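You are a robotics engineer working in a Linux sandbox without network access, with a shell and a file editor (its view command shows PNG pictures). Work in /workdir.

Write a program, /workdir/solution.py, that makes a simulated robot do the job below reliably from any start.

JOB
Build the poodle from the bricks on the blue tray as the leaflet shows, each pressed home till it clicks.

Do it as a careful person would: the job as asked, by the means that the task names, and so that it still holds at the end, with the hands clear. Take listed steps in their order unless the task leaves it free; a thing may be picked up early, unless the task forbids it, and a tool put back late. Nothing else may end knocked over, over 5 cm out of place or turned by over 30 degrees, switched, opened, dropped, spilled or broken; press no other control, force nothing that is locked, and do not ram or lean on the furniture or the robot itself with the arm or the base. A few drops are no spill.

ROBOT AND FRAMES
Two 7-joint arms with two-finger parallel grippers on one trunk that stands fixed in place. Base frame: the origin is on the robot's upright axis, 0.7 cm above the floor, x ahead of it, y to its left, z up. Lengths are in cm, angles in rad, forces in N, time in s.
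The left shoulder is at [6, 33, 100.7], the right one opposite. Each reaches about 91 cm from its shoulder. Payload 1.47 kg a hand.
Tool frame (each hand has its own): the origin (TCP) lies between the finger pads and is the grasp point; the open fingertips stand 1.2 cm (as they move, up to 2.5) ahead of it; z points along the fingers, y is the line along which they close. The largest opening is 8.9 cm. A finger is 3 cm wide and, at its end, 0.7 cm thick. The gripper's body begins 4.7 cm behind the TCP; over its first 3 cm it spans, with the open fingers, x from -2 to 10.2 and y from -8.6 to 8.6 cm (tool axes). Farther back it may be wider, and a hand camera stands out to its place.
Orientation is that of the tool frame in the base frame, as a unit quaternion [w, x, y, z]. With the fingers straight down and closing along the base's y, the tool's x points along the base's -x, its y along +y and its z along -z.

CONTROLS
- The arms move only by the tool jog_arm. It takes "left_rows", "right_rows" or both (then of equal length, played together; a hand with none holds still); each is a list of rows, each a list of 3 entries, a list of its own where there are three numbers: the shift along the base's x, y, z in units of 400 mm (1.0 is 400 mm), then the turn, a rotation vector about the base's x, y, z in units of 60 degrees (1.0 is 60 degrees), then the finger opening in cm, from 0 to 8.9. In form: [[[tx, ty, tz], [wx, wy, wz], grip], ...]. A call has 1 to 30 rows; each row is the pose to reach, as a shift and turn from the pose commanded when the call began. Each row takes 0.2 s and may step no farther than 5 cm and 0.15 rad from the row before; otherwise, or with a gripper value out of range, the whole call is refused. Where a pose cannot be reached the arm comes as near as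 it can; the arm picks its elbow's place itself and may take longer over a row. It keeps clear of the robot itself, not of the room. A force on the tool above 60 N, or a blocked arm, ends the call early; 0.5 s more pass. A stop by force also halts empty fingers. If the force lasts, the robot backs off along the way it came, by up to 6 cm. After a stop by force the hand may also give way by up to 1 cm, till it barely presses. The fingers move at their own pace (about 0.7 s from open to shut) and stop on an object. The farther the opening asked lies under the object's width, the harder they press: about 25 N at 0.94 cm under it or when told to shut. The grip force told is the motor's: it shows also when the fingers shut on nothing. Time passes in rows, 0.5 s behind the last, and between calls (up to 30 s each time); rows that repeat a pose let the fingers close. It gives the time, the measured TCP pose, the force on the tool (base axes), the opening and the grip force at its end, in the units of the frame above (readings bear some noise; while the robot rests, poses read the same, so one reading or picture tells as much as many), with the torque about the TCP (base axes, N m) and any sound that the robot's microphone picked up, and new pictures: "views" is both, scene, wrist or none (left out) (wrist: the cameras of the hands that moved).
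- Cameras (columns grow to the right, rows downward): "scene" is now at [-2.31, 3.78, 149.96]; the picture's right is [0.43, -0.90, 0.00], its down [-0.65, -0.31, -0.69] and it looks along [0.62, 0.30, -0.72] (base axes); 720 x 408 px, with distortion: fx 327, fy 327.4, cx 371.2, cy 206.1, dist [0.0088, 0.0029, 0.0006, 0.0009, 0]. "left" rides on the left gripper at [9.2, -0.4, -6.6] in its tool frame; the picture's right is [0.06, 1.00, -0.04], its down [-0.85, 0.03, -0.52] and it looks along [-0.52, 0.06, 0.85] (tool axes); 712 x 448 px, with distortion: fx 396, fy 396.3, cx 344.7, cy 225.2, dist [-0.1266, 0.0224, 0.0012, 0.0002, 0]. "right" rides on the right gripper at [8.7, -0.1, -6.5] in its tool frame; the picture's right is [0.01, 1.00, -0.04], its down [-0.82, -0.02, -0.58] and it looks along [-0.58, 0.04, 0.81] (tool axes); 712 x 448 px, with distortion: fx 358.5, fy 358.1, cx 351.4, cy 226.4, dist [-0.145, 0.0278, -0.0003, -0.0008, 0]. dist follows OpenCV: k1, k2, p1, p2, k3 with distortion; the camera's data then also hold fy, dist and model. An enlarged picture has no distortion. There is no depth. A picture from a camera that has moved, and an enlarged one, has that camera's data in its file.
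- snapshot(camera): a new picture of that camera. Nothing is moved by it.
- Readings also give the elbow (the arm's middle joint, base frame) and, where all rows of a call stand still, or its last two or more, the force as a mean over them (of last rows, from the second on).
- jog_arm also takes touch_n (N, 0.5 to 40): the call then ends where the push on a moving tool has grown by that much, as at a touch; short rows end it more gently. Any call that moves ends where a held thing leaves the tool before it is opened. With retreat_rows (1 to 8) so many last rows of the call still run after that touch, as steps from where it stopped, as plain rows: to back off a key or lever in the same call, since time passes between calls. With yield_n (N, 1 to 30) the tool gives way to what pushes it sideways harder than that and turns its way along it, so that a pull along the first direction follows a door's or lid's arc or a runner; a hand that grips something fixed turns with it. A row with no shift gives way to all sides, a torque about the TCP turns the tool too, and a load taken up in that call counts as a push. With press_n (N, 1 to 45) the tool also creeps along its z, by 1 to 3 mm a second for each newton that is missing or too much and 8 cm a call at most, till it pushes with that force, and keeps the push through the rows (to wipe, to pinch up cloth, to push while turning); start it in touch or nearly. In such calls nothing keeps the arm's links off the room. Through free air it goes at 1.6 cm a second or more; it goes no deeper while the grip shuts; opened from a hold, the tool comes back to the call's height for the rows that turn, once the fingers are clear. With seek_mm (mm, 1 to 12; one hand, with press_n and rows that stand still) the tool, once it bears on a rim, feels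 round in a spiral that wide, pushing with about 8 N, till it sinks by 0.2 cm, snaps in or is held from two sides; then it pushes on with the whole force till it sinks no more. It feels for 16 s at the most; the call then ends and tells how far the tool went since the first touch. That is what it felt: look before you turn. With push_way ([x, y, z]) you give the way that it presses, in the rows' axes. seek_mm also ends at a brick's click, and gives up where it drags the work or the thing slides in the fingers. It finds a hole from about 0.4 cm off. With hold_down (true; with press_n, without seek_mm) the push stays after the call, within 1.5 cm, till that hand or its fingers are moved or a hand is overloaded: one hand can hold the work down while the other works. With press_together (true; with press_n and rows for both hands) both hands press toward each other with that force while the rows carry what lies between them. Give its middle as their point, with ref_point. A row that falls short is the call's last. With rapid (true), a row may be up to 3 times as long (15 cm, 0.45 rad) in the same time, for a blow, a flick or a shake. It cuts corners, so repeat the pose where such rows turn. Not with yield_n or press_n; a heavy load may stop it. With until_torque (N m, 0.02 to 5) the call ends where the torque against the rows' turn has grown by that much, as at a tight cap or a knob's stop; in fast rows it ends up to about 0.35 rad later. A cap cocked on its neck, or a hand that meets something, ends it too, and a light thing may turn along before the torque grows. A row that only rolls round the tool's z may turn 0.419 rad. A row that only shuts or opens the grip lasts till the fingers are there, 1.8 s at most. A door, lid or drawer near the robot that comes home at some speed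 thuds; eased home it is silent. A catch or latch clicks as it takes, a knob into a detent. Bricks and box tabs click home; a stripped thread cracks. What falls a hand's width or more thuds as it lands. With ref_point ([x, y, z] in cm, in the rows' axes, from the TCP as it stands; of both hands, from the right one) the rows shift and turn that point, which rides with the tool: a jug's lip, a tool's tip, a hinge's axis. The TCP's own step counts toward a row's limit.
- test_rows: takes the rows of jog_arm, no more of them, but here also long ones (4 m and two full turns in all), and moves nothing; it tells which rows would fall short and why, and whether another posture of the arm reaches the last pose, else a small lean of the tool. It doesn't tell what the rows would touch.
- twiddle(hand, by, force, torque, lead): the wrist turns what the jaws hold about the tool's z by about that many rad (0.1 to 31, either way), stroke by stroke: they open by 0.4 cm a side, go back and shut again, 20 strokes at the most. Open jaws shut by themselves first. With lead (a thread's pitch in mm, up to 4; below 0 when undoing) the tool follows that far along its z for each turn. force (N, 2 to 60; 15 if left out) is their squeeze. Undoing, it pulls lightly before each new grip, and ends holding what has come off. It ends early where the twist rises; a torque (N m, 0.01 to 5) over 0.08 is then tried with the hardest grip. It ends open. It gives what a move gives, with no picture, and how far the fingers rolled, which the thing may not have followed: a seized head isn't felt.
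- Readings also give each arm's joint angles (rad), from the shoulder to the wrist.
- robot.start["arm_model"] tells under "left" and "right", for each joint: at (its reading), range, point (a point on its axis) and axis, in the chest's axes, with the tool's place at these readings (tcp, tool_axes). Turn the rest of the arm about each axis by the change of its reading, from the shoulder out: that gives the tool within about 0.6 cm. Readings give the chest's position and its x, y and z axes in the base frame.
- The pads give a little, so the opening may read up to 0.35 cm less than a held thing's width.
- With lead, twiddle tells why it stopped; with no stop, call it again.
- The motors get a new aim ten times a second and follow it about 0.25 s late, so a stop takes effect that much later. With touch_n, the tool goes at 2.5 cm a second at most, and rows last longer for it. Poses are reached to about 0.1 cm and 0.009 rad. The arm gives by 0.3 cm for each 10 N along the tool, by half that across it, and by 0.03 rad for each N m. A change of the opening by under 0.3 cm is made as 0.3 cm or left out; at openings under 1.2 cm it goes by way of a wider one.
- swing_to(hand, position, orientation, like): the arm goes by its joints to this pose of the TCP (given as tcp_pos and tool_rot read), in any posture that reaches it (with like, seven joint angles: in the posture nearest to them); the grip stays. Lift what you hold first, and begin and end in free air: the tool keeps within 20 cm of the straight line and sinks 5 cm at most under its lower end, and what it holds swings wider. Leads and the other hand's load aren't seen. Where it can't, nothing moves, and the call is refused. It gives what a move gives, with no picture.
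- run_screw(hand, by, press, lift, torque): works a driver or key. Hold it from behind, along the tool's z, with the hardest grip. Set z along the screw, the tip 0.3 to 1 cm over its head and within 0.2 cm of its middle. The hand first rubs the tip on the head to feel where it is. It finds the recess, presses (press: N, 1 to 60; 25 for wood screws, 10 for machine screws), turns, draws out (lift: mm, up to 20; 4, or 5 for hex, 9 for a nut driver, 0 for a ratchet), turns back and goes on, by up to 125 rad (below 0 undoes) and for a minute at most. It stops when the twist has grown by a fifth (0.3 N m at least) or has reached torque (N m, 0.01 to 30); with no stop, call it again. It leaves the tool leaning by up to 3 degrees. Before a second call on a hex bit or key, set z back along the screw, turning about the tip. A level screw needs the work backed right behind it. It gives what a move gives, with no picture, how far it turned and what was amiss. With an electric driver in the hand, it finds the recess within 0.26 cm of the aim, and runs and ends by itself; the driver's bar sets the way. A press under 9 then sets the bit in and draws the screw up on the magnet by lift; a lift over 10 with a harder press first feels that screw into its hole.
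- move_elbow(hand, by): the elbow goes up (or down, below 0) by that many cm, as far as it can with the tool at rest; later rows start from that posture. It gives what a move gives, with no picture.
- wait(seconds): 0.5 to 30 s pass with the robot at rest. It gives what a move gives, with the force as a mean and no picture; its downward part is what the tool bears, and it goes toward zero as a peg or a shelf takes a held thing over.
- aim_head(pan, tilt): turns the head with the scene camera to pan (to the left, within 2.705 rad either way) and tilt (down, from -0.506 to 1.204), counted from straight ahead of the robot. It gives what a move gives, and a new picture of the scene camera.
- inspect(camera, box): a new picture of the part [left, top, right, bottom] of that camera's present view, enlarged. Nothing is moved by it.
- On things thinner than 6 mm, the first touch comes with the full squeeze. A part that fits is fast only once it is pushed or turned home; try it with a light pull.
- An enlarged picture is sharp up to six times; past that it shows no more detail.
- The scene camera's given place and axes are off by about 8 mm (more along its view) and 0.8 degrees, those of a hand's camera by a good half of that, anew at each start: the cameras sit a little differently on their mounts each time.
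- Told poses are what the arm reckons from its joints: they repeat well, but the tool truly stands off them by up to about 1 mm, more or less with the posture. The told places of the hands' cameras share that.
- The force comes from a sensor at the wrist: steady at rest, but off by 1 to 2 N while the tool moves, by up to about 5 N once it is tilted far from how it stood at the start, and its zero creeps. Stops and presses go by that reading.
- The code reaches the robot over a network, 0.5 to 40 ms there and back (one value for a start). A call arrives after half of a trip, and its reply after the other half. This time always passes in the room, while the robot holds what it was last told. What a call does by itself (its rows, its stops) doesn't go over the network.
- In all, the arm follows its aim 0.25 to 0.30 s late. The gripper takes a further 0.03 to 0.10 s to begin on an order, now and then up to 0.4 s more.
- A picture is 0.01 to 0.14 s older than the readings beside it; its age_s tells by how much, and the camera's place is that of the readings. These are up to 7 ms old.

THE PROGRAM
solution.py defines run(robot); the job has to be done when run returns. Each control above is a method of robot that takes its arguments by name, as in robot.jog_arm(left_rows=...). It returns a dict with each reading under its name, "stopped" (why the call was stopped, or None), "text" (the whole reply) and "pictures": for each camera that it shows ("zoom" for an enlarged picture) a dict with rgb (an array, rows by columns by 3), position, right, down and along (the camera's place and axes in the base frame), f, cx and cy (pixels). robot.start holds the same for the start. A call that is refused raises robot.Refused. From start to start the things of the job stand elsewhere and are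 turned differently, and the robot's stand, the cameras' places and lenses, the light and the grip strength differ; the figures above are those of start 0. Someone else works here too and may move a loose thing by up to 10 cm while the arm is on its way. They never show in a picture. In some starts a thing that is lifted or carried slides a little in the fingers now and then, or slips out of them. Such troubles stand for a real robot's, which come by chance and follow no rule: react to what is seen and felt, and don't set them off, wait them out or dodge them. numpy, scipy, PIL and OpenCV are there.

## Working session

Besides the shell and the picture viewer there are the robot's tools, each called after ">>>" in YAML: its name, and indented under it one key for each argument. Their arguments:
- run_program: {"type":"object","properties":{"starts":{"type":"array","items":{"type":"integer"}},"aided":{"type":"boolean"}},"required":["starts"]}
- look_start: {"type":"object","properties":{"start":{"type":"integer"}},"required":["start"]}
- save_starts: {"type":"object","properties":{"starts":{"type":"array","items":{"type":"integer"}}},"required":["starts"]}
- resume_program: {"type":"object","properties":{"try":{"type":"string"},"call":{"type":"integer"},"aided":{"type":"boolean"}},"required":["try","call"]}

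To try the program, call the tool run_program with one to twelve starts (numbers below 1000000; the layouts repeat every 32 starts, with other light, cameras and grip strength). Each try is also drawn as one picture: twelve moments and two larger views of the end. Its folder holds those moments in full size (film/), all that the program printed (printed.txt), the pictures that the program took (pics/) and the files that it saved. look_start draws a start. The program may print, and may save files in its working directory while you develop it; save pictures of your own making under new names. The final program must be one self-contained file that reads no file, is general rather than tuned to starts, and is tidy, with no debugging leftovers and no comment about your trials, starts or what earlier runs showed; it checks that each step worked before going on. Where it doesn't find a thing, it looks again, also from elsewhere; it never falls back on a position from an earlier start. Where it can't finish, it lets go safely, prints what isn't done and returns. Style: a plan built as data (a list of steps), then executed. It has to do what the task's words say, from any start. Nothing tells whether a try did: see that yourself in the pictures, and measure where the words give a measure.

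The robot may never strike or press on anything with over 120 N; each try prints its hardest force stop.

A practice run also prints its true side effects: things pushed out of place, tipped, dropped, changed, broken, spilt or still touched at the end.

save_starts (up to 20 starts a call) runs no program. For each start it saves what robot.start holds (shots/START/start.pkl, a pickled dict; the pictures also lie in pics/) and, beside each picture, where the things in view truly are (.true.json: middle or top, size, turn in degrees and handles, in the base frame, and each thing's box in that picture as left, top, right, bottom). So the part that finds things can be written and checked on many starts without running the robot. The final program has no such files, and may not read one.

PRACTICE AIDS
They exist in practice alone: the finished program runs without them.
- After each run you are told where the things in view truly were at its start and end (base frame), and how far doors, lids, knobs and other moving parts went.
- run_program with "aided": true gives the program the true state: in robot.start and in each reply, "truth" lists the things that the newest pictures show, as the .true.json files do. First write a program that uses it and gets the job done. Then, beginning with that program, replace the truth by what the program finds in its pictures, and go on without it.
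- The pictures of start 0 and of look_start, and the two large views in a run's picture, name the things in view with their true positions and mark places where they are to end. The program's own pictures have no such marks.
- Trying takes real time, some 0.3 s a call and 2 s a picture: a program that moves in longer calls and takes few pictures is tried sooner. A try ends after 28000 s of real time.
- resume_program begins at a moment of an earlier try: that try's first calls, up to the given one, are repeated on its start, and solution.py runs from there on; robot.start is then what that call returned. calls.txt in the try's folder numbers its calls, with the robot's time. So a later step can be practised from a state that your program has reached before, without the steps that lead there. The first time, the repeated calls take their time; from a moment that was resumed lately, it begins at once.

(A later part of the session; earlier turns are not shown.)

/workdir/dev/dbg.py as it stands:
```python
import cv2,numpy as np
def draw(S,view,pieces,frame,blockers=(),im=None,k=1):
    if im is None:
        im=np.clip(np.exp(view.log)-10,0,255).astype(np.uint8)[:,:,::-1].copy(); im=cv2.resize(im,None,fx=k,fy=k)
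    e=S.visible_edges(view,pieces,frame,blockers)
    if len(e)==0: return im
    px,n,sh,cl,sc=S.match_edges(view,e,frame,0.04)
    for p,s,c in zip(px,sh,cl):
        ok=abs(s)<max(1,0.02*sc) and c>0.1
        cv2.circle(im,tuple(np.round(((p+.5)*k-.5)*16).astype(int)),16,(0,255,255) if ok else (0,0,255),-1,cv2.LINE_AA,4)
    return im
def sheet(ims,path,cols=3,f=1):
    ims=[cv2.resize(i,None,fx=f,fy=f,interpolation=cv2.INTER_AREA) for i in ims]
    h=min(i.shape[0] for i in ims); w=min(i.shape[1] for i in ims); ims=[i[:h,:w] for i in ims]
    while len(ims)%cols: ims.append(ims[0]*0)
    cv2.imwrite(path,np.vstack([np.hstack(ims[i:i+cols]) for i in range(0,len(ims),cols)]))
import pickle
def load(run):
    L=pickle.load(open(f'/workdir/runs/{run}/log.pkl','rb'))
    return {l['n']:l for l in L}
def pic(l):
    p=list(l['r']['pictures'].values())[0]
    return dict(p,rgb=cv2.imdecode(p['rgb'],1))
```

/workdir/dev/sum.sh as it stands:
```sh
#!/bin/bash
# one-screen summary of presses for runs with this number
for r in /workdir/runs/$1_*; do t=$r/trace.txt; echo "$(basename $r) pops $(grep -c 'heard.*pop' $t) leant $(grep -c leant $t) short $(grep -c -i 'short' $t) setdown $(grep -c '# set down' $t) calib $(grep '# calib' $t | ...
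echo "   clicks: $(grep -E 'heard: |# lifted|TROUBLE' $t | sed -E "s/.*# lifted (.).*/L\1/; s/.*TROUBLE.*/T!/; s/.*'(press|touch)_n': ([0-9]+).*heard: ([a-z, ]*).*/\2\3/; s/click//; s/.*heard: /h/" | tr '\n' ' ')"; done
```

```bash
cd /workdir && cat dev/p2_find.py dev/spy.py dev/tr.sh dev/show.py; dev/sum.sh 013; ls runs | tail -12
```

```text
# ---------------------------------------------------------------- finding things

# log(red / green) and log(blue / green), less those of the tray in the same picture
TINTS = {"blue": (0, 0), "white": (0.21, -0.25), "pink": (0.6, -0.04), "teal": (-0.45, -0.23),
         "green": (-0.33, -0.64)}
ON_TRAY = (0.5, 0.5, 0.08, 0.005, 0.005, 0.2)
ANYHOW = (1, 1, 1, 0.1, 0.1, 0.2)


def tint_of(log_colours):
    return log_colours[..., [0, 2]] - log_colours[..., 1:2]


def colour_names(log_colours, tray_colour):
    gaps = tint_of(log_colours - tray_colour)[..., None, :] - np.array(list(TINTS.values()))
    return np.array(list(TINTS))[np.linalg.norm(gaps, axis=-1).argmin(-1)]


def rectangles(mask, xy, speck=3):
    """For each patch of the mask, largest first: the pose (x along its length) and half sizes of its outline."""
    mask = cv2.morphologyEx(mask.astype(np.uint8), cv2.MORPH_OPEN, np.ones((speck, speck), np.uint8))
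    count, labels, stats, _ = cv2.connectedComponentsWithStats(cv2.dilate(mask, np.ones((3, 3), np.uint8)))
    found = []
    for label in sorted(range(1, count), key=lambda i: -stats[i, cv2.CC_STAT_AREA])[:12]:
        centre, size, degrees = cv2.minAreaRect(xy[(labels == label) & (mask > 0)].astype(np.float32))
        found.append((pose((*centre, 0), np.radians(degrees + 90 * (size[1] > size[0]))), np.sort(size)[::-1] / 2))
    return found


def facing(frame, yaw):
    """The frame, turned half round if that brings it nearer to the yaw."""
    return frame @ pose(yaw=np.pi * (abs(wrap(yaw_of(frame) - yaw)) > np.pi / 2))


def find_tray_and_plate(view, height):
    """The outlines (frame, half sizes) of the blue tray and the green plate, were they at that height."""
    plane = pose(at_height(view.eye[:2] + 30 * view.frame[:2, 2], height))
    flat, valid, xy = view.flatten(plane, (36, 50), 0.2)
    flat = cv2.GaussianBlur(flat, (0, 0), 1)
    blueness = flat[..., 2] - flat[..., 0]
    blue = valid & (blueness > np.percentile(blueness[valid], [25, 90]).mean())
    for tray, tray_half in rectangles(blue, xy, 7)[:1]:
        inside = valid & (Solid(tray, tray_half, -1, 1).distance(at_height(xy, 0)) < 0)
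        green = inside & (colour_names(flat, np.median(flat[inside & blue], 0)) == "green")
        for plate, half in rectangles(green, xy):
            if 4 < half[0] < 14 and 1.8 < half[0] / half[1] < 3.3:
                return [(facing(plane @ frame, -np.pi / 2), size) for frame, size in ((tray, tray_half), (plate, half))]
    raise Trouble("the blue tray with the green base plate is not in sight")


def rescaled(frame, eye, factor):
    """The frame moved along its line of sight to that many times its distance."""
    return pose((frame[:3, 3] - eye) * (factor - 1)) @ frame


def measure_bare_plate(view, guess, fingers):
    """The base plate's pose from a rough guess; the spacing of its studs tells its distance."""
    tops = raised(guess, BASE.top)
    xy, _, _ = find_studs(view, tops, BASE.half + 1, 0.4)
    gaps = np.linalg.norm(xy[None] - xy[:, None], axis=2)
    gaps = gaps[np.abs(gaps - PITCH) < 0.3]
    if len(gaps) > 20:
        guess = raised(rescaled(tops, view.eye, PITCH / gaps.mean()), -BASE.top)
    return fit_model(view, [Piece(BASE, np.eye(4))], guess, ANYHOW, fingers)


def fit_model(view, pieces, guess, freedom, blockers):
    """The pose of the base plate with what is built on it; it fits nearly as well a stud to either side."""
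    guesses = guess, snap_to_studs(view, Piece(BASE, guess))
    fit = best_of(fit_pose(view, pieces, frame, freedom, blockers) for frame in guesses)
    for _ in range(6):
        rival = best_of(fit_pose(view, pieces, fit.frame @ pose((x * PITCH, y * PITCH, 0)), freedom, blockers, (0.04,))
                        for x, y in ((1, 0), (-1, 0), (0, 1), (0, -1)))
        if rival.support < fit.support + 0.03:
            break
        fit = fit_pose(view, pieces, rival.frame, freedom, blockers)
    return fit


def best_of(fits):
    return max(fits, key=lambda fit: fit.support)


def measure(view, piece, freedom, blockers):
    """The pose of a single piece that lies about where it is expected."""
    alone = [Piece(piece.kind, np.eye(4))]
    if piece.kind.smooth:
        return fit_pose(view, alone, piece.frame, freedom, blockers, (0.3, 0.2, 0.1, 0.06, 0.04, 0.04))
    return fit_pose(view, alone, snap_to_studs(view, piece), freedom, blockers)


def corners(piece, margin):
    reach = piece.kind.half + margin
    return apply(piece.frame, [[x * reach[0], y * reach[1], z] for x in (-1, 1) for y in (-1, 1)
                               for z in (0, piece.kind.top)])


def offset_between(piece, frame):
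    """How far a corner of the piece would move at most, were it put at that frame."""
    return np.linalg.norm(corners(piece, 0) - corners(Piece(piece.kind, frame), 0), axis=1).max()


def in_plain_sight(view, points, blockers):
    return view.shows(view.project(points)).all() and not any(b.hides(points, view.eye, 0.1).any() for b in blockers)


def find_loose_pieces(view, tray, area, half, blockers):
    """The pieces that stand on the tray within the area, a frame on its floor with these half sizes."""
    flat, valid, xy = view.flatten(raised(area, PLATE / 2), half, 0.08)
    floor = apply(area, at_height(xy, 0))
    valid &= tray.distance(floor) < 0
    tray_colour = np.median(flat[valid], 0)
    found = []

    def keep(kind, fit):
        piece = Piece(kind, fit.frame)
        outline = apply(piece.frame, at_height((kind.half + 0.7) * [[1, 1], [1, -1], [-1, 1], [-1, -1]], kind.top))
        good = fit.support > 0.55 and in_plain_sight(view, outline, blockers)
        if good:
            found.append(piece)
        return good

    for kinds in ((PINK_2X6, PINK_2X3, PINK_2X2, WHITE_2X3, ROUND), (TEAL_2X2,)):
        studs, strength, colours = find_studs(view, raised(area, kinds[0].top), half, 0.33)
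        names = colour_names(colours, tray_colour)
        for kind in kinds:
            pool = np.flatnonzero(names == kind.colour)
            for score, frame, used in stud_patterns(kind, studs[pool], strength[pool]):
                complete = len(used) >= 0.9 * len(kind.studs) and (names[pool[used]] == kind.colour).all()
                if complete and score > 0.4:
                    keep(kind, fit_pose(view, [Piece(kind, np.eye(4))], area @ frame, ON_TRAY, blockers))
                    names[pool[used]] = "taken"
    flat = cv2.GaussianBlur(flat, (0, 0), 1)
    dark = valid & (colour_names(flat, tray_colour) == "white") & ((flat - tray_colour)[..., 2] < -0.4)
    for frame, size in rectangles(dark, xy, 5):
        if np.abs(size - TILE.half - 0.1).max() < 0.45:
            keep(TILE, measure(view, Piece(TILE, area @ frame), ON_TRAY, blockers))
    return found


import pickle as _pk, sys as _sys, traceback as _tb
class Spy:
    """dev only: logs all calls"""
    def __init__(s, robot):
        s._r = robot; s.start = robot.start; s.Refused = robot.Refused; s.n = 0; s.log = []; s.out = open('trace.txt', 'w')
        s.note('start', {}, robot.start)
    def note(s, name, kw, r):
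        pics = {c: dict(p, rgb=cv2.imencode('.png', np.asarray(p['rgb']))[1]) for c, p in r.get('pictures', {}).items() if c in ('left', 'zoom')}
        who = '/'.join([f.name for f in _tb.extract_stack() if f.filename == _tb.extract_stack()[-1].filename and f.name not in ('note', 'call', 'run', 'real_run', 'move', '__init__')][-3:])
        s.log.append(dict(n=s.n, name=name, who=who, kw=kw, r=dict(r, pictures=pics)))
        k = {a: (np.round(b, 2).tolist() if not isinstance(b, str) else b) for a, b in kw.items() if 'rows' not in a and a not in ('box', 'camera')}
        rows = kw.get('left_rows')
        extra = [l for l in r['text'].split('\n') if not l.startswith(('right', 'chest', 'head', 'left_', 'left joints', 't:', 'left mean'))] if name != 'inspect' else ''
        print(s.n, r.get('t'), who, name if name != 'jog_arm' else '', k or '', ('d=%s g=%.1f' % ((np.array(rows[-1][0]) * 40).round(2).tolist(), rows[-1][2])) if rows else '',
              *([] if name in ('inspect', 'snapshot', 'test_rows') else ['p', r.get('left_tcp_pos'), 'F', r.get('left_wrist_force'), 'w', r.get('left_gripper_width')]), *(['el', np.round(r['left_elbow']).astype(int).tolist()] if name in ('move_elbow','swing_to') or who.endswith('travel') else []), extra or '', file=s.out, flush=True)
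    def __getattr__(s, name):
        def call(**kw):
            r = getattr(s._r, name)(**kw); s.n += 1; s.note(name, kw, r); return r
        return call
def say(*a):
    print('   #', *[np.round(x, 3).tolist() if isinstance(x, (np.ndarray, float, np.floating)) else x for x in a], file=SPY.out, flush=True)
def six(T): return np.r_[T[:3,3].round(2), np.degrees(turn_of(T)).round(1)]
real_run = run
def run(robot):
    global SPY
    SPY = Spy(robot)
    try: real_run(SPY)
    finally: _pk.dump(SPY.log, open('log.pkl', 'wb'))
#!/bin/bash
# compact trace: tr.sh RUN
grep -v -E ' (inspect|snapshot) ' /workdir/runs/$1/trace.txt | sed -E "s/ \(left hand\): the force on the tool changed.*//; s/[a-z_]+\/[a-z_]+\/([a-z_]+)/\1/; s/, 'yield_n.*\]\}//; s/  +/ /g; s/, /,/g" | cut -c1-${2:-200}
import sys; sys.path.insert(0,'/workdir/dev')
from dbg import *
M=load(sys.argv[1]); ns=[n for n in M if M[n]['r']['pictures']]
sel=[ns[int(a)] if a.startswith('-') else int(a) for a in sys.argv[2:]]
print(sel); sheet([pic(M[n])['rgb'][:,:,::-1] for n in sel],'/workdir/dev/b.png',min(3,len(sel)) if len(sel)!=4 else 2,0.7 if len(sel)>2 else 1)
013_start0 pops 0 leant 0 short 0 setdown 0 calib 0.542  maxseat 0.079 minsup held 0.709 model 0.843 above 0.772
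   clicks: 13 13 20 13 41 13 20 13 29 20 10 
013_start12 pops 0 leant 0 short 0 setdown 0 calib 1.317  maxseat 0.082 minsup held 0.685 model 0.747 above 0.827
   clicks: 20 20 20 20 41 20 20 LF 13 13 20 2 
013_start13 pops 0 leant 0 short 0 setdown 0 calib 1.168  maxseat 0.549 minsup held 0.689 model 0.785 above 0.838
   clicks: 13 13 LT 29 13 27 13 43 T! LF LF LF 29 LF 13 20 6 
013_start19 pops 1 leant 0 short 0 setdown 0 calib 1.764  maxseat 0.075 minsup held 0.644 model 0.889 above 0.814
   clicks: 13 13 13 13 27 13 20 13 20 3pop 13, click 6 
013_start2 pops 2 leant 0 short 0 setdown 0 calib 0.838  maxseat 0.108 minsup held 0.689 model 0.872 above 0.789
   clicks: 13 20 2, pop 32 13 41 20 31 20 2pop 32 20 20 10 
013_start3 pops 0 leant 0 short 0 setdown 0 calib 1.043  maxseat 0.637 minsup held 0.667 model 0.82 above 0.825
   clicks: 13 13 LF LF 13 13 44 13 43 LF LF 13 13 29 6 
013_start4 pops 0 leant 0 short 0 setdown 0 calib 1.885  maxseat 0.065 minsup held 0.667 model 0.433 above 0.723
   clicks: 13 13 20 LF LF 13 41 13 20 20 20 13 6 T! 
013_start9 pops 0 leant 0 short 0 setdown 0 calib 0.72  maxseat 0.069 minsup held 0.726 model 0.838 above 0.803
   clicks: 20 13 20 13 41 13 20 13 13 20 10 
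012_start18
012_start3
012_start8
012_start9
013_start0
013_start12
013_start13
013_start19
013_start2
013_start3
013_start4
013_start9
```

```bash
cd /workdir && dev/tr.sh 013_start2 230 | grep -n -B14 -A22 'pop' | head -120
```

```text
84- # above [0.01,0.01,-0.0,-0.0,-0.1,-0.0] 0.926
85-71 92.8 glide {'touch_n': 4} d=[0.01,0.01,-2.08] g=4.1 p [50.22,6.22,93.66] F [0.0,-0.2,0.1] w 4.05 
86-72 94.0 pick_up d=[0.0,0.0,0.0] g=0.0 p [50.23,6.22,93.66] F [0.0,-0.2,0.2] w 3.16 
87-73 94.7 glide d=[-0.0,0.01,2.05] g=0.0 p [50.21,6.31,95.68] F [0.1,-0.3,-0.5] w 3.16 
88-74 96.9 glide d=[-9.66,21.2,4.74] g=0.0 p [40.52,27.47,100.45] F [-0.1,-0.4,0.2] w 3.16 
89- # held [0.04,0.02,-3.27,-0.0,-0.3,0.3] change [0.04,0.02,-0.01,0.1,-0.1,0.1] 0.769
90- # model [40.8,22.7,90.42,0.2,-0.1,-87.4] change [-0.01,0.01,-0.01,0.2,0.1,0.1] 0.94
91-77 99.8 glide {'touch_n': 4} d=[-0.01,0.03,-3.49] g=0.0 p [40.57,27.47,96.98] F [0.2,-0.3,0.6] w 3.16 
92- # held [0.04,0.02,-3.27,-0.0,-0.2,0.3] change [0.01,-0.0,-0.01,0.0,0.0,0.0] 0.78
93-79 102.3 press_home {'touch_n': 3} d=[-0.01,0.02,-1.0] g=0.0 p [40.6,27.47,96.58] F [-0.1,-0.5,0.6] w 3.16 ["stopped in row 10
94- # touch [0.061,-0.042,0.321]
95-80 104.1 push_down {'press_n': 13.6 d=[-0.13,0.02,0.0] g=0.0 p [40.62,27.48,96.5] F [-0.1,-0.7,14.1] w 3.16 
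96-81 105.8 push_down {'press_n': 20.8 d=[-0.07,0.01,0.0] g=0.0 p [40.66,27.48,96.25] F [-2.1,0.0,20.6] w 3.16 
97- # pressed [0.121,-0.032,-0.009] True
98:82 107.4 push_down {'press_n': 2 d=[0.18,-0.03,0.0] g=0.0 p [40.48,27.46,96.26] F [0.8,-0.4,2.8] w 3.16 ['heard: click,pop']
99-83 108.4 let_go d=[0.0,0.0,0.0] g=4.1 p [40.46,27.47,96.16] F [-0.1,-0.3,0.1] w 4.05 
100-84 109.3 let_go d=[0.0,0.0,5.0] g=4.1 p [40.47,27.52,101.16] F [0.2,-0.4,0.3] w 4.05 
101- # model [40.76,22.66,90.44,-0.0,-0.1,-87.5] change [0.03,-0.04,0.03,-0.2,-0.1,-0.1] 0.902
102- # seated [0.0,0.0,0.03,0.7,0.4,-0.0] 0.974 0.064
103-86 111.0 glide d=[0.08,-0.03,-1.38] g=0.0 p [40.52,27.44,99.78] F [-0.1,-0.4,0.2] w 0.0 
104-87 113.8 tamp {'touch_n': 3} d=[0.01,0.01,-2.5] g=0.0 p [40.55,27.47,97.78] F [-0.1,-0.5,0.9] w 0.0 ["stopped in row 11
105-88 115.5 push_down {'press_n': 32 d=[-0.31,0.05,0.0] g=0.0 p [40.65,27.48,97.72] F [0.1,-0.2,29.6] w 0.0 ['heard: click']
106- # tamped [0.102,0.014,-0.056] {'click'}
107-89 117.1 push_down {'press_n': 2 d=[0.27,-0.04,0.0] g=0.0 p [40.39,27.51,97.74] F [-0.8,0.1,2.8] w 0.0 
108-90 117.9 tamp d=[0.0,0.0,1.0] g=0.0 p [40.34,27.52,98.63] F [-0.1,-0.5,0.1] w 0.0 
109-91 119.2 tamp d=[-0.02,0.0,2.95] g=6.0 p [40.35,27.52,101.57] F [0.1,-0.2,0.0] w 5.99 
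110- # model [40.55,22.74,90.43,-0.0,0.0,-87.7] change [-0.08,-0.2,-0.01,-0.0,0.1,-0.2] 0.91
111-93 121.2 glide d=[0.28,-6.38,-3.76] g=0.0 p [40.61,21.1,97.81] F [0.1,-0.4,0.2] w 0.0 
112-94 123.8 tamp {'touch_n': 3} d=[0.0,0.01,-2.49] g=0.0 p [40.63,21.12,95.81] F [0.0,-0.6,0.7] w 0.0 ["stopped in row 10
113-95 125.5 push_down {'press_n': 32 d=[-0.3,0.1,0.0] g=0.0 p [40.7,21.12,95.8] F [-2.4,-0.4,31.9] w 0.0 
114- # tamped [0.079,-0.017,-0.047] {'click'}
115-96 127.1 push_down {'press_n': 2 d=[0.28,-0.1,0.0] g=0.0 p [40.52,21.14,95.82] F [-0.4,-0.5,2.9] w 0.0 
116-97 127.9 tamp d=[0.0,0.0,1.0] g=0.0 p [40.45,21.15,96.75] F [0.1,-0.4,0.2] w 0.0 
117-98 128.6 tamp d=[-0.03,0.0,2.97] g=6.0 p [40.43,21.16,99.77] F [0.0,-0.1,0.1] w 5.99 
118- # model [40.33,22.73,90.43,-0.0,0.1,-87.7] change [-0.0,-0.23,-0.0,-0.0,0.0,-0.0] 0.924
119- # ===== front leg
120-100 131.6 glide d=[20.02,-8.83,4.66] g=6.0 p [60.47,12.22,104.35] F [0.2,-0.6,0.5] w 5.99 
--
226- # tray felt at -0.128
227-183 242.9 pick_up d=[-0.02,0.03,0.18] g=4.1 p [58.28,4.54,93.02] F [-0.2,-0.2,0.1] w 4.05 
228-184 244.1 pick_up d=[0.0,0.0,0.0] g=0.0 p [58.3,4.55,93.04] F [0.1,-0.2,0.3] w 3.16 
229-185 244.8 glide d=[0.04,-0.03,2.66] g=0.0 p [58.29,4.5,95.64] F [-0.2,-0.7,-0.2] w 3.16 
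230-186 247.6 glide d=[-17.79,16.65,9.93] g=0.0 p [40.57,21.15,105.58] F [-0.2,-0.7,-0.2] w 3.16 
231- # held [-0.0,0.01,-2.66,0.3,-0.1,0.1] change [-0.03,0.01,-0.01,-0.2,-0.1,0.0] 0.689
232- # model [40.41,22.75,90.42,-0.1,0.1,-87.5] change [0.01,-0.01,-0.01,-0.1,-0.0,0.1] 0.897
233-189 251.0 glide {'touch_n': 4} d=[-0.04,-0.02,-3.5] g=0.0 p [40.56,21.18,102.1] F [-0.3,-0.3,-0.1] w 3.16 
234- # held [0.0,0.02,-2.66,0.4,-0.2,0.1] change [0.0,0.0,-0.0,0.1,-0.1,0.1] 0.7
235-191 253.3 press_home {'touch_n': 3} d=[-0.01,-0.01,-1.0] g=0.0 p [40.53,21.12,101.8] F [0.0,-0.4,0.3] w 3.16 ["stopped in row 9
236- # touch [0.029,-0.013,0.403]
237-192 255.1 push_down {'press_n': 13.6 d=[-0.13,0.04,0.0] g=0.0 p [40.56,21.12,101.43] F [-0.6,-1.3,11.6] w 3.16 
238-193 256.9 push_down {'press_n': 20.8 d=[-0.09,0.03,0.0] g=0.0 p [40.56,21.13,101.38] F [0.5,-0.7,20.0] w 3.16 ['heard: click']
239- # pressed [0.059,-0.003,-0.017] True
240:194 258.4 push_down {'press_n': 2 d=[0.17,-0.06,0.0] g=0.0 p [40.54,21.17,101.39] F [-0.3,-0.3,2.7] w 3.16 ['heard: pop']
241-195 259.4 let_go d=[0.0,0.0,0.0] g=4.1 p [40.52,21.17,101.29] F [0.0,-0.2,0.0] w 4.13 
242-196 260.4 let_go d=[0.0,0.0,5.0] g=4.1 p [40.52,21.13,106.27] F [0.0,-0.4,-0.4] w 4.13 
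243- # model [40.45,22.8,90.4,-0.0,0.1,-86.9] change [-0.05,0.04,-0.02,0.0,-0.0,0.6] 0.888
244- # seated [-0.04,-0.01,0.06,0.2,-0.0,-0.3] 0.912 0.078
245-198 262.4 glide d=[-0.31,6.44,-2.7] g=0.0 p [40.2,27.62,103.57] F [0.2,-0.5,0.1] w 0.0 
246-199 265.0 tamp {'touch_n': 3} d=[0.0,-0.01,-2.5] g=0.0 p [40.24,27.6,101.58] F [-0.3,-0.5,0.5] w 0.0 ["stopped in row 10
247-200 266.8 push_down {'press_n': 32 d=[-0.31,0.05,0.0] g=0.0 p [40.2,27.6,101.55] F [1.3,-0.7,30.8] w 0.0 
248- # tamped [-0.005,0.014,-0.026] set()
249-201 268.3 push_down {'press_n': 2 d=[0.28,-0.04,0.0] g=0.0 p [40.11,27.58,101.58] F [-0.1,0.1,2.5] w 0.0 
250-202 269.1 tamp d=[0.0,0.0,1.0] g=0.0 p [40.06,27.56,102.47] F [-0.1,-0.5,0.0] w 0.0 
251-203 269.9 tamp d=[-0.02,-0.01,2.94] g=6.0 p [40.06,27.59,105.51] F [0.1,-0.1,0.1] w 5.99 
252- # model [40.3,22.72,90.44,-0.0,0.0,-86.9] change [0.07,-0.15,0.04,0.0,-0.0,-0.0] 0.874
253-205 272.4 glide d=[0.34,-6.45,-1.22] g=0.0 p [40.43,21.07,104.23] F [-0.1,-0.1,-0.1] w 0.0 
254-206 274.9 tamp {'touch_n': 3} d=[-0.01,0.01,-2.49] g=0.0 p [40.42,21.1,102.23] F [-0.1,-0.4,0.7] w 0.0 ["stopped in row 10
255-207 276.6 push_down {'press_n': 32 d=[-0.3,0.1,0.0] g=0.0 p [40.4,21.12,102.15] F [-1.0,-1.9,32.2] w 0.0 ['heard: click']
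256- # tamped [0.001,-0.002,-0.108] {'click'}
257-208 278.2 push_down {'press_n': 2 d=[0.29,-0.1,0.0] g=0.0 p [40.39,21.11,102.19] F [0.0,-0.8,2.5] w 0.0 
258-209 279.0 tamp d=[0.0,0.0,1.0] g=0.0 p [40.41,21.11,103.16] F [0.0,-0.6,0.2] w 0.0 
259-210 280.3 tamp d=[0.01,0.0,2.98] g=6.0 p [40.41,21.1,106.08] F [-0.3,-0.2,-0.4] w 5.99 
260- # model [40.21,22.69,90.42,-0.0,0.1,-86.9] change [0.02,-0.09,-0.02,-0.0,0.0,0.0] 0.888
261- # ===== head
262-212 284.7 glide d=[18.78,22.56,-1.75] g=6.0 p [59.18,43.69,104.35] F [-0.2,-0.5,-0.1] w 5.99 
```

```bash
cd /workdir && dev/tr.sh 013_start19 230 | grep -n -B12 -A22 'pop' | head -60
```

```text
256- # grasp [0.0,0.0,-3.26,0.0,0.0,0.0] cost 0.305 twist -2.344 over -7.278
257-202 269.0 glide d=[-0.02,0.1,-8.71] g=4.1 p [62.56,55.27,96.69] F [0.2,-0.1,-0.3] w 4.04 
258- # above [0.03,0.01,0.02,-0.0,0.0,-0.1] 0.848
259-204 270.7 glide {'touch_n': 4} d=[0.0,-0.01,-2.05] g=4.1 p [62.58,55.19,94.63] F [0.0,-0.3,-0.1] w 4.04 
260-205 271.6 pick_up d=[0.0,0.0,0.0] g=0.0 p [62.56,55.19,94.63] F [0.0,-0.4,-0.2] w 3.16 
261-206 272.4 glide d=[0.02,0.04,2.06] g=0.0 p [62.61,55.25,96.66] F [0.3,-0.2,-0.6] w 3.16 
262-207 275.8 glide d=[-3.4,-11.43,12.07] g=0.0 p [59.14,43.83,108.76] F [0.4,-0.4,-0.4] w 3.16 
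263-208 279.1 glide d=[-4.01,-13.53,1.08] g=0.0 p [55.17,30.31,109.85] F [0.4,-0.3,-0.5] w 3.16 
264- # held [0.13,0.0,-3.14,0.2,-0.1,-0.1] change [0.1,0.0,0.11,-0.1,-0.3,0.1] 0.727
265- # model [55.11,31.78,91.48,-0.1,-0.2,-86.8] change [-0.01,0.0,-0.01,-0.1,0.0,0.1] 0.924
266-211 283.1 glide {'touch_n': 4} d=[0.02,0.06,-3.63] g=0.0 p [55.17,30.35,106.21] F [0.2,-0.5,-0.3] w 3.16 
267- # held [0.13,0.0,-3.13,0.1,-0.1,-0.2] change [-0.0,-0.0,0.0,-0.1,0.0,-0.1] 0.794
268:213 285.7 press_home {'touch_n': 3} d=[0.0,-0.0,-1.01] g=0.0 p [55.18,30.37,105.81] F [0.2,-0.5,0.2] w 3.16 ['heard: pop',"stopped in row 10
269- # touch [-0.005,0.025,0.311]
270-214 287.5 push_down {'press_n': 13.6 d=[-0.13,0.01,0.0] g=0.0 p [55.11,30.41,105.49] F [-0.9,-2.3,13.9] w 3.16 ['heard: click,click']
271- # pressed [-0.075,0.065,-0.009] True
272-215 289.0 push_down {'press_n': 2 d=[0.12,-0.01,0.0] g=0.0 p [55.2,30.37,105.48] F [0.5,0.0,2.7] w 3.16 
273-216 290.0 let_go d=[0.0,0.0,0.0] g=4.1 p [55.19,30.36,105.38] F [0.2,-0.6,-0.3] w 4.04 
274-217 291.0 let_go d=[0.0,0.0,5.0] g=4.1 p [55.22,30.36,110.39] F [0.1,-0.3,0.3] w 4.04 
275- # model [55.18,31.85,91.51,0.1,-0.3,-86.8] change [-0.06,0.08,0.03,0.2,0.0,-0.0] 0.932
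276- # seated [0.02,0.01,-0.05,0.3,-0.3,0.2] 0.923 0.075
277-219 293.3 glide d=[-0.34,6.3,-5.71] g=0.0 p [54.83,36.67,104.64] F [0.3,-0.4,-0.2] w 0.0 
278-220 295.9 tamp {'touch_n': 3} d=[0.01,-0.0,-2.49] g=0.0 p [54.86,36.63,102.6] F [0.1,-0.1,0.7] w 0.0 ["stopped in row 10
279-221 297.7 push_down {'press_n': 32 d=[-0.31,-0.02,0.0] g=0.0 p [54.78,36.64,102.58] F [-1.3,-2.0,32.5] w 0.0 
280- # tamped [-0.088,-0.025,-0.093] set()
281-222 299.2 push_down {'press_n': 2 d=[0.3,0.02,0.0] g=0.0 p [54.99,36.56,102.6] F [0.3,-0.2,2.3] w 0.0 
282-223 300.0 tamp d=[0.0,0.0,1.0] g=0.0 p [54.97,36.55,103.5] F [0.1,-0.6,-0.4] w 0.0 
283-224 301.3 tamp d=[-0.01,-0.01,2.95] g=6.0 p [54.96,36.5,106.49] F [0.1,-0.6,-0.4] w 6.0 
284- # model [55.27,31.78,91.53,0.0,-0.3,-87.1] change [0.07,0.08,0.02,-0.0,-0.0,-0.2] 0.908
285-226 304.3 glide d=[0.32,-6.31,2.69] g=0.0 p [55.32,30.15,109.15] F [0.0,-0.4,-0.1] w 0.0 
286-227 306.9 tamp {'touch_n': 3} d=[-0.01,0.02,-2.49] g=0.0 p [55.32,30.2,107.08] F [0.0,-0.4,0.3] w 0.0 ["stopped in row 10
287-228 308.7 push_down {'press_n': 32 d=[-0.32,0.02,0.0] g=0.0 p [55.14,30.3,107.06] F [0.3,-2.1,31.8] w 0.0 
288- # tamped [-0.144,0.072,-0.13] set()
289-229 310.3 push_down {'press_n': 2 d=[0.3,-0.02,0.0] g=0.0 p [55.38,30.18,107.1] F [0.2,0.4,2.6] w 0.0 
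290-230 311.1 tamp d=[0.0,0.0,1.0] g=0.0 p [55.4,30.13,107.98] F [0.4,-0.3,-0.4] w 0.0 
```

```bash
cd /workdir && dev/tr.sh 013_start13 170 | awk '/===== hind leg/,/===== front leg/' | tail -32; dev/tr.sh 013_start13 170 | awk '/===== chest/,/===== head/' | grep -v -E 'glide d=|pick_up|# scan|# model' | tail -110
```

```text
 # above [0.02,0.01,0.0,-0.1,0.0,0.1] 0.948
70 94.9 glide {'touch_n': 4} d=[0.01,0.01,-2.05] g=4.1 p [55.44,12.79,94.22] F [-0.1,0.0,0.3] w 4.03 
71 95.8 pick_up d=[0.0,0.0,0.0] g=0.0 p [55.43,12.79,94.22] F [-0.1,0.0,0.3] w 3.16 
72 96.6 glide d=[0.03,0.0,2.07] g=0.0 p [55.43,12.79,96.25] F [0.2,-0.1,0.2] w 3.16 
73 99.0 glide d=[-14.35,21.13,4.63] g=0.0 p [41.1,33.98,100.93] F [0.2,-0.3,0.1] w 3.16 
 # held [0.04,-0.02,-3.2,-0.3,-0.2,0.1] change [0.04,-0.02,0.04,-0.1,-0.3,0.0] 0.786
 # model [41.53,29.06,90.92,0.3,0.2,-85.0] change [0.08,0.04,0.01,0.2,0.3,0.0] 0.98
76 101.9 glide {'touch_n': 4} d=[0.02,-0.11,-3.51] g=0.0 p [41.13,33.81,97.41] F [0.1,-0.1,0.3] w 3.16 
 # held [0.03,-0.02,-3.2,-0.2,-0.3,0.1] change [-0.0,0.0,0.0,0.1,-0.0,0.0] 0.786
78 104.1 press_home {'touch_n': 3} d=[-0.0,0.01,-1.0] g=0.0 p [41.13,33.84,97.13] F [0.1,0.0,0.6] w 3.16 ["stopped in row 8
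 # touch [0.014,0.002,0.431]
79 105.9 push_down {'press_n': 13.6 d=[-0.13,-0.0,0.0] g=0.0 p [41.18,33.85,97.08] F [-2.1,-0.7,13.3] w 3.16 
80 107.6 push_down {'press_n': 20.8 d=[-0.07,-0.0,0.0] g=0.0 p [41.18,33.87,97.06] F [-1.4,0.3,20.2] w 3.16 
 # pressed [0.064,0.032,0.361] False
81 109.2 push_down {'press_n': 2 d=[0.18,0.0,0.0] g=0.0 p [41.04,33.83,96.94] F [-0.5,0.0,3.0] w 3.16 
82 110.3 glide d=[0.0,0.0,1.3] g=0.0 p [41.05,33.8,98.23] F [0.0,-0.1,-0.4] w 3.16 
 # lifted True [41.47,29.04,92.18,-0.1,-0.0,-85.2] 0.957
84 113.4 lifts_model {'touch_n': 3} d=[0.0,-0.02,-1.5] g=0.0 p [41.09,33.8,96.94] F [-0.1,0.0,0.5] w 3.16 ["stopped in row 8
85 114.3 let_go d=[0.0,0.0,0.0] g=4.1 p [41.09,33.8,96.94] F [0.0,0.1,0.2] w 4.03 
86 115.3 let_go d=[0.0,0.0,5.0] g=4.1 p [41.02,33.8,101.97] F [0.0,0.0,0.2] w 4.03 
 # model [41.47,29.09,90.91,-0.2,0.0,-85.1] change [-0.03,-0.06,-0.01,-0.2,-0.4,-0.1] 0.932
 # seated [0.01,-0.0,0.29,-1.0,-0.1,-0.1] 0.974 0.324
88 116.7 glide d=[0.02,0.09,-1.72] g=0.0 p [41.09,33.87,100.25] F [0.1,0.0,0.4] w 0.0 
89 119.3 tamp {'touch_n': 3} d=[-0.0,0.01,-2.5] g=0.0 p [41.13,33.87,98.53] F [0.1,-0.1,0.6] w 0.0 ["stopped in row 10
90 121.0 push_down {'press_n': 29.12 d=[-0.29,-0.01,0.0] g=0.0 p [41.1,33.91,98.22] F [-3.2,-0.9,29.1] w 0.0 ['heard: click']
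 # tamped [0.021,0.024,-0.017] {'click'}
91 122.6 push_down {'press_n': 2 d=[0.27,0.01,0.0] g=0.0 p [41.08,33.88,98.26] F [-0.3,0.0,2.8] w 0.0 
92 123.3 tamp d=[0.0,0.0,1.0] g=0.0 p [41.01,33.88,99.08] F [-0.1,0.0,0.0] w 0.0 
93 124.6 tamp d=[-0.03,0.0,2.91] g=6.0 p [41.0,33.83,102.05] F [0.0,0.1,0.3] w 6.0 
 # model [41.42,29.05,90.91,-0.1,-0.0,-85.1] change [0.03,-0.06,-0.0,0.1,-0.0,0.0] 0.936
 # seated [0.01,0.01,0.02,-0.0,-0.1,-0.1] 0.953 0.021
 # ===== front leg
 # grasp [0.0,0.0,-3.26,0.0,0.0,0.0] cost 0.014 twist 1.137 over -14.522
 # above [-0.03,-0.04,0.01,-0.0,-0.1,0.0] 0.915
154 196.8 glide {'touch_n': 4} d=[0.01,0.0,-2.03] g=4.1 p [58.73,39.69,94.22] F [0.1,-0.1,0.3] w 4.03 
 # held [0.06,-0.02,-3.24,-0.1,-0.3,-0.0] change [0.02,-0.02,0.0,-0.0,-0.2,0.1] 0.867
160 204.5 glide {'touch_n': 4} d=[-0.05,0.05,-3.53] g=0.0 p [41.49,28.43,101.28] F [-0.1,-0.2,0.2] w 3.16 
 # held [0.06,-0.02,-3.25,-0.2,-0.3,-0.1] change [0.0,-0.0,-0.0,-0.0,0.0,-0.1] 0.842
162 206.8 press_home {'touch_n': 3} d=[-0.01,0.0,-1.0] g=0.0 p [41.52,28.44,101.0] F [0.1,-0.1,0.7] w 3.16 ["stopped in row 8
 # touch [0.058,0.011,0.419]
163 208.5 push_down {'press_n': 20.4 d=[-0.2,0.03,0.0] g=0.0 p [41.52,28.45,100.96] F [-1.4,-0.5,20.3] w 3.16 
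164 210.3 push_down {'press_n': 31.2 d=[-0.11,0.01,0.0] g=0.0 p [41.52,28.46,100.51] F [-1.1,-0.1,30.8] w 3.16 
 # pressed [0.058,0.031,-0.071] True
165 211.8 push_down {'press_n': 2 d=[0.29,-0.04,0.0] g=0.0 p [41.49,28.43,100.46] F [-0.2,-0.1,1.6] w 3.16 
166 212.8 let_go d=[0.0,0.0,0.0] g=4.1 p [41.48,28.43,100.46] F [-0.1,-0.4,0.4] w 4.03 
167 213.7 let_go d=[0.0,0.0,5.0] g=4.1 p [41.45,28.45,105.41] F [-0.1,-0.5,0.3] w 4.03 
 # seated [0.0,-0.0,0.34,-0.1,-0.3,0.0] 0.958 0.36
170 218.0 tamp {'touch_n': 3} d=[0.02,0.01,-2.48] g=0.0 p [41.63,28.36,102.38] F [0.2,-0.3,0.3] w 0.0 ["stopped in row 10
171 219.7 push_down {'press_n': 43.68 d=[-0.43,0.06,0.0] g=0.0 p [41.51,28.4,102.06] F [-4.3,-1.9,43.5] w 0.0 ['heard: click']
 # tamped [-0.064,0.021,-0.084] {'click'}
172 221.3 push_down {'press_n': 2 d=[0.41,-0.05,0.0] g=0.0 p [41.48,28.34,102.09] F [0.4,0.6,3.0] w 0.0 
173 222.0 tamp d=[0.0,0.0,1.0] g=0.0 p [41.48,28.32,102.98] F [0.1,-0.5,0.6] w 0.0 
174 223.3 tamp d=[0.0,-0.01,2.94] g=6.0 p [41.47,28.31,105.93] F [0.2,-0.4,0.5] w 6.0 
 # seated [0.0,-0.01,0.0,0.0,-0.1,-0.1] 0.954 0.016
 # ===== collar
 # grasp [0.0,0.0,-2.56,0.0,0.0,0.0] cost 0.019 twist 1.602 over -10.44
 # above [-0.0,0.03,0.0,-0.1,0.1,0.0] 0.932
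 # tray felt at -0.163
 # held [0.06,-0.02,-2.64,-0.8,-0.1,-0.1] change [0.12,-0.02,-0.01,-0.3,-0.1,-0.2] 0.743
187 239.4 glide {'touch_n': 4} d=[0.03,0.12,-3.46] g=0.0 p [41.52,27.7,102.62] F [0.0,-0.2,0.4] w 3.16 
 # held [0.04,-0.02,-2.62,-0.8,-0.2,-0.1] change [-0.02,0.0,0.02,0.0,-0.1,0.1] 0.738
189 241.8 press_home {'touch_n': 3} d=[0.01,-0.03,-1.03] g=0.0 p [41.56,27.7,102.27] F [0.3,-0.2,0.6] w 3.16 ["stopped in row 9
 # touch [0.012,0.054,0.404]
190 243.5 push_down {'press_n': 13.6 d=[-0.13,0.02,0.0] g=0.0 p [41.59,27.71,102.24] F [-0.8,0.6,12.9] w 3.16 
191 245.3 push_down {'press_n': 20.8 d=[-0.08,0.01,0.0] g=0.0 p [41.55,27.71,101.94] F [-1.0,-0.4,20.3] w 3.16 
 # pressed [0.002,0.064,0.074] True
192 246.8 push_down {'press_n': 2 d=[0.18,-0.03,0.0] g=0.0 p [41.5,27.7,101.95] F [-0.6,-0.4,3.1] w 3.16 
193 247.8 let_go d=[0.0,0.0,0.0] g=4.1 p [41.51,27.68,101.81] F [0.2,-0.2,0.7] w 4.12 
194 248.7 let_go d=[0.0,0.0,5.0] g=4.1 p [41.48,27.68,106.93] F [0.1,-0.1,0.6] w 4.12 
 # seated [-0.18,-0.02,0.49,-0.5,0.0,-0.1] 0.924 0.534
197 252.7 tamp {'touch_n': 3} d=[-0.0,0.01,-2.49] g=0.0 p [41.6,27.55,103.15] F [0.0,-0.3,0.7] w 0.0 ["stopped in row 9
198 254.4 push_down {'press_n': 29.12 d=[-0.28,0.04,0.0] g=0.0 p [41.6,27.58,103.07] F [-0.8,-0.9,29.0] w 0.0 
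 # tamped [0.051,-0.039,0.329] set()
199 256.0 push_down {'press_n': 2 d=[0.27,-0.04,0.0] g=0.0 p [41.49,27.53,103.14] F [0.4,-0.5,2.9] w 0.0 
200 256.7 tamp d=[0.0,0.0,1.0] g=0.0 p [41.44,27.54,104.07] F [0.3,-0.3,0.2] w 0.0 
201 258.1 tamp d=[-0.02,0.0,2.97] g=6.0 p [41.45,27.52,107.01] F [0.1,-0.3,0.4] w 6.0 
 # seated [-0.17,-0.07,0.49,-0.1,0.3,-0.7] 0.896 0.54
204 262.5 tamp {'touch_n': 3} d=[-0.01,-0.0,-2.49] g=0.0 p [41.59,27.57,103.14] F [0.0,-0.3,1.0] w 0.0 ["stopped in row 9
205 264.2 push_down {'press_n': 42.0 d=[-0.41,0.06,0.0] g=0.0 p [41.55,27.62,103.08] F [-3.2,-1.5,42.8] w 0.0 
 # tamped [0.021,0.009,0.368] set()
206 265.8 push_down {'press_n': 2 d=[0.4,-0.06,0.0] g=0.0 p [41.48,27.59,103.1] F [1.0,0.4,2.9] w 0.0 
207 266.5 tamp d=[0.0,0.0,1.0] g=0.0 p [41.43,27.52,103.97] F [-0.2,-0.2,0.4] w 0.0 
208 267.9 tamp d=[-0.02,-0.04,2.94] g=6.0 p [41.46,27.54,106.93] F [0.1,-0.2,0.5] w 6.0 
 # seated [-0.15,-0.06,0.48,-0.8,-0.3,-1.1] 0.917 0.549
 # TROUBLE the piece does not go home
211 269.5 let_go d=[0.0,0.0,0.0] g=6.9 p [41.46,27.54,106.93] F [0.2,-0.2,0.4] w 6.93 
212 270.4 let_go d=[0.0,0.0,5.0] g=6.9 p [41.45,27.56,111.97] F [0.2,-0.4,0.5] w 6.93 
 # ===== collar
 # grasp [0.0,0.0,-2.56,0.0,0.0,0.0] cost 0.239 twist 1.246 over -24.761
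 # above [-0.0,0.0,-0.03,-0.0,0.0,0.0] 0.894
219 281.2 glide {'touch_n': 4} d=[0.0,0.01,-2.75] g=4.1 p [41.48,27.73,102.22] F [0.0,-0.2,0.3] w 4.09 
 # held [0.09,-0.02,-2.67,0.0,-0.6,-0.3] change [0.12,-0.02,-0.07,-0.2,-0.6,-0.5] 0.749
225 287.1 glide {'touch_n': 4} d=[0.01,-0.0,-3.44] g=0.0 p [41.52,27.64,102.59] F [0.2,-0.2,0.3] w 3.16 
 # held [0.09,-0.01,-2.67,0.0,-0.6,-0.3] change [-0.0,0.0,0.0,0.0,-0.1,0.0] 0.738
227 289.3 press_home {'touch_n': 3} d=[0.0,-0.0,-1.0] g=0.0 p [41.56,27.64,102.34] F [0.3,-0.2,0.8] w 3.16 ["stopped in row 8
 # touch [0.019,-0.011,0.437]
228 291.1 push_down {'press_n': 13.6 d=[-0.13,0.02,0.0] g=0.0 p [41.57,27.66,102.3] F [0.9,-0.7,14.5] w 3.16 
229 292.8 push_down {'press_n': 20.8 d=[-0.06,0.01,0.0] g=0.0 p [41.59,27.69,102.11] F [-0.9,-0.7,20.4] w 3.16 
 # pressed [0.049,0.039,0.207] False
230 294.4 push_down {'press_n': 2 d=[0.18,-0.03,0.0] g=0.0 p [41.54,27.69,102.12] F [-0.2,-0.1,3.2] w 3.16 
 # lifted False [41.38,29.23,90.98,0.1,0.0,-84.9] 0.877
 # held [0.1,-0.02,-2.46,-1.2,-1.3,-0.1] change [0.01,-0.01,0.21,-1.2,-0.7,0.2] 0.705
236 301.9 glide {'touch_n': 4} d=[-0.03,0.0,-3.69] g=0.0 p [41.46,27.61,102.33] F [0.1,-0.4,0.4] w 3.16 
 # held [0.06,-0.02,-2.43,-1.3,-1.1,-0.1] change [-0.04,0.0,0.04,-0.1,0.2,0.0] 0.716
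238 304.2 press_home {'touch_n': 3} d=[0.01,-0.02,-1.02] g=0.0 p [41.54,27.59,102.13] F [0.0,-0.1,0.8] w 3.16 ["stopped in row 8
 # touch [0.046,-0.027,0.463]
239 305.9 push_down {'press_n': 13.6 d=[-0.13,0.02,0.0] g=0.0 p [41.55,27.61,102.11] F [2.1,-0.4,14.1] w 3.16 
240 307.7 push_down {'press_n': 20.8 d=[-0.07,0.01,0.0] g=0.0 p [41.54,27.6,102.06] F [0.4,-1.2,21.2] w 3.16 
 # pressed [0.046,-0.017,0.393] False
241 309.2 push_down {'press_n': 2 d=[0.19,-0.03,0.0] g=0.0 p [41.43,27.59,101.96] F [-0.2,-0.2,2.9] w 3.16 
 # lifted False [41.41,29.15,90.91,0.0,0.0,-84.3] 0.911
 # held [0.09,-0.03,-2.43,-2.4,-1.1,-0.1] change [0.04,-0.01,0.0,-1.1,0.0,-0.0] 0.71
247 316.7 glide {'touch_n': 4} d=[-0.0,-0.04,-3.47] g=0.0 p [41.55,27.56,102.34] F [0.0,-0.3,0.5] w 3.16 
 # held [0.07,-0.03,-2.41,-2.5,-1.1,-0.1] change [-0.02,-0.0,0.02,-0.1,-0.0,-0.0] 0.749
249 319.0 press_home {'touch_n': 3} d=[-0.01,-0.02,-1.01] g=0.0 p [41.54,27.54,102.09] F [0.0,-0.2,1.0] w 3.16 ["stopped in row 9
 # touch [0.029,-0.014,0.431]
250 320.7 push_down {'press_n': 13.6 d=[-0.12,0.02,0.0] g=0.0 p [41.56,27.55,102.08] F [0.0,0.8,12.8] w 3.16 
251 322.5 push_down {'press_n': 20.8 d=[-0.08,0.01,0.0] g=0.0 p [41.55,27.55,102.06] F [-0.7,-0.4,20.2] w 3.16 
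 # pressed [0.039,-0.004,0.401] False
252 324.0 push_down {'press_n': 2 d=[0.18,-0.03,0.0] g=0.0 p [41.46,27.57,102.06] F [-0.2,-0.3,1.0] w 3.16 
 # lifted False [41.42,29.14,90.92,0.1,-0.0,-84.3] 0.912
 # held [0.1,-0.03,-2.41,-2.9,-1.3,-0.1] change [0.02,0.0,-0.0,-0.4,-0.2,-0.0] 0.716
258 331.8 glide {'touch_n': 4} d=[-0.01,0.02,-3.51] g=0.0 p [41.55,27.51,102.25] F [0.2,-0.3,0.7] w 3.16 
 # held [0.05,-0.03,-2.36,-2.9,-1.1,-0.1] change [-0.05,-0.0,0.05,-0.1,0.2,0.0] 0.689
260 334.0 press_home {'touch_n': 3} d=[-0.01,-0.03,-1.02] g=0.0 p [41.52,27.52,102.06] F [0.0,-0.2,0.9] w 3.16 ["stopped in row 8
 # touch [0.009,-0.005,0.46]
261 335.7 push_down {'press_n': 13.6 d=[-0.13,0.02,0.0] g=0.0 p [41.55,27.53,102.05] F [1.1,-0.4,14.5] w 3.16 
262 337.5 push_down {'press_n': 20.8 d=[-0.06,0.01,0.0] g=0.0 p [41.56,27.52,101.77] F [0.3,0.1,18.0] w 3.16 
263 339.2 push_down {'press_n': 30.0 d=[-0.12,0.02,0.0] g=0.0 p [41.54,27.52,101.74] F [0.9,0.7,29.6] w 3.16 
 # pressed [0.029,-0.005,0.14] True
264 340.8 push_down {'press_n': 2 d=[0.27,-0.04,0.0] g=0.0 p [41.38,27.52,101.65] F [0.1,-0.4,1.3] w 3.16 
265 341.7 let_go d=[0.0,0.0,0.0] g=4.1 p [41.38,27.52,101.65] F [0.2,-0.4,0.7] w 4.09 
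266 342.7 let_go d=[0.0,0.0,5.0] g=4.1 p [41.37,27.6,106.6] F [0.2,-0.2,0.6] w 4.09 
 # seated [-0.05,-0.01,0.38,-1.0,1.2,-0.2] 0.929 0.44
269 346.6 tamp {'touch_n': 3} d=[-0.01,0.02,-2.47] g=0.0 p [41.57,27.62,103.01] F [0.5,-0.4,0.9] w 0.0 ["stopped in row 9
270 348.4 push_down {'press_n': 29.12 d=[-0.28,0.04,0.0] g=0.0 p [41.56,27.64,102.65] F [-1.5,0.4,28.8] w 0.0 ['heard: click']
 # tamped [0.076,0.012,-0.085] {'click'}
271 349.9 push_down {'press_n': 2 d=[0.27,-0.04,0.0] g=0.0 p [41.46,27.61,102.71] F [0.3,-0.1,3.2] w 0.0 
272 350.6 tamp d=[0.0,0.0,1.0] g=0.0 p [41.4,27.6,103.63] F [-0.4,-0.3,0.5] w 0.0 
273 351.9 tamp d=[-0.03,-0.0,2.96] g=6.0 p [41.42,27.58,106.63] F [-0.1,-0.4,0.7] w 6.0 
 # seated [-0.06,-0.0,0.08,-0.2,0.6,-0.1] 0.922 0.115
 # ===== head
```

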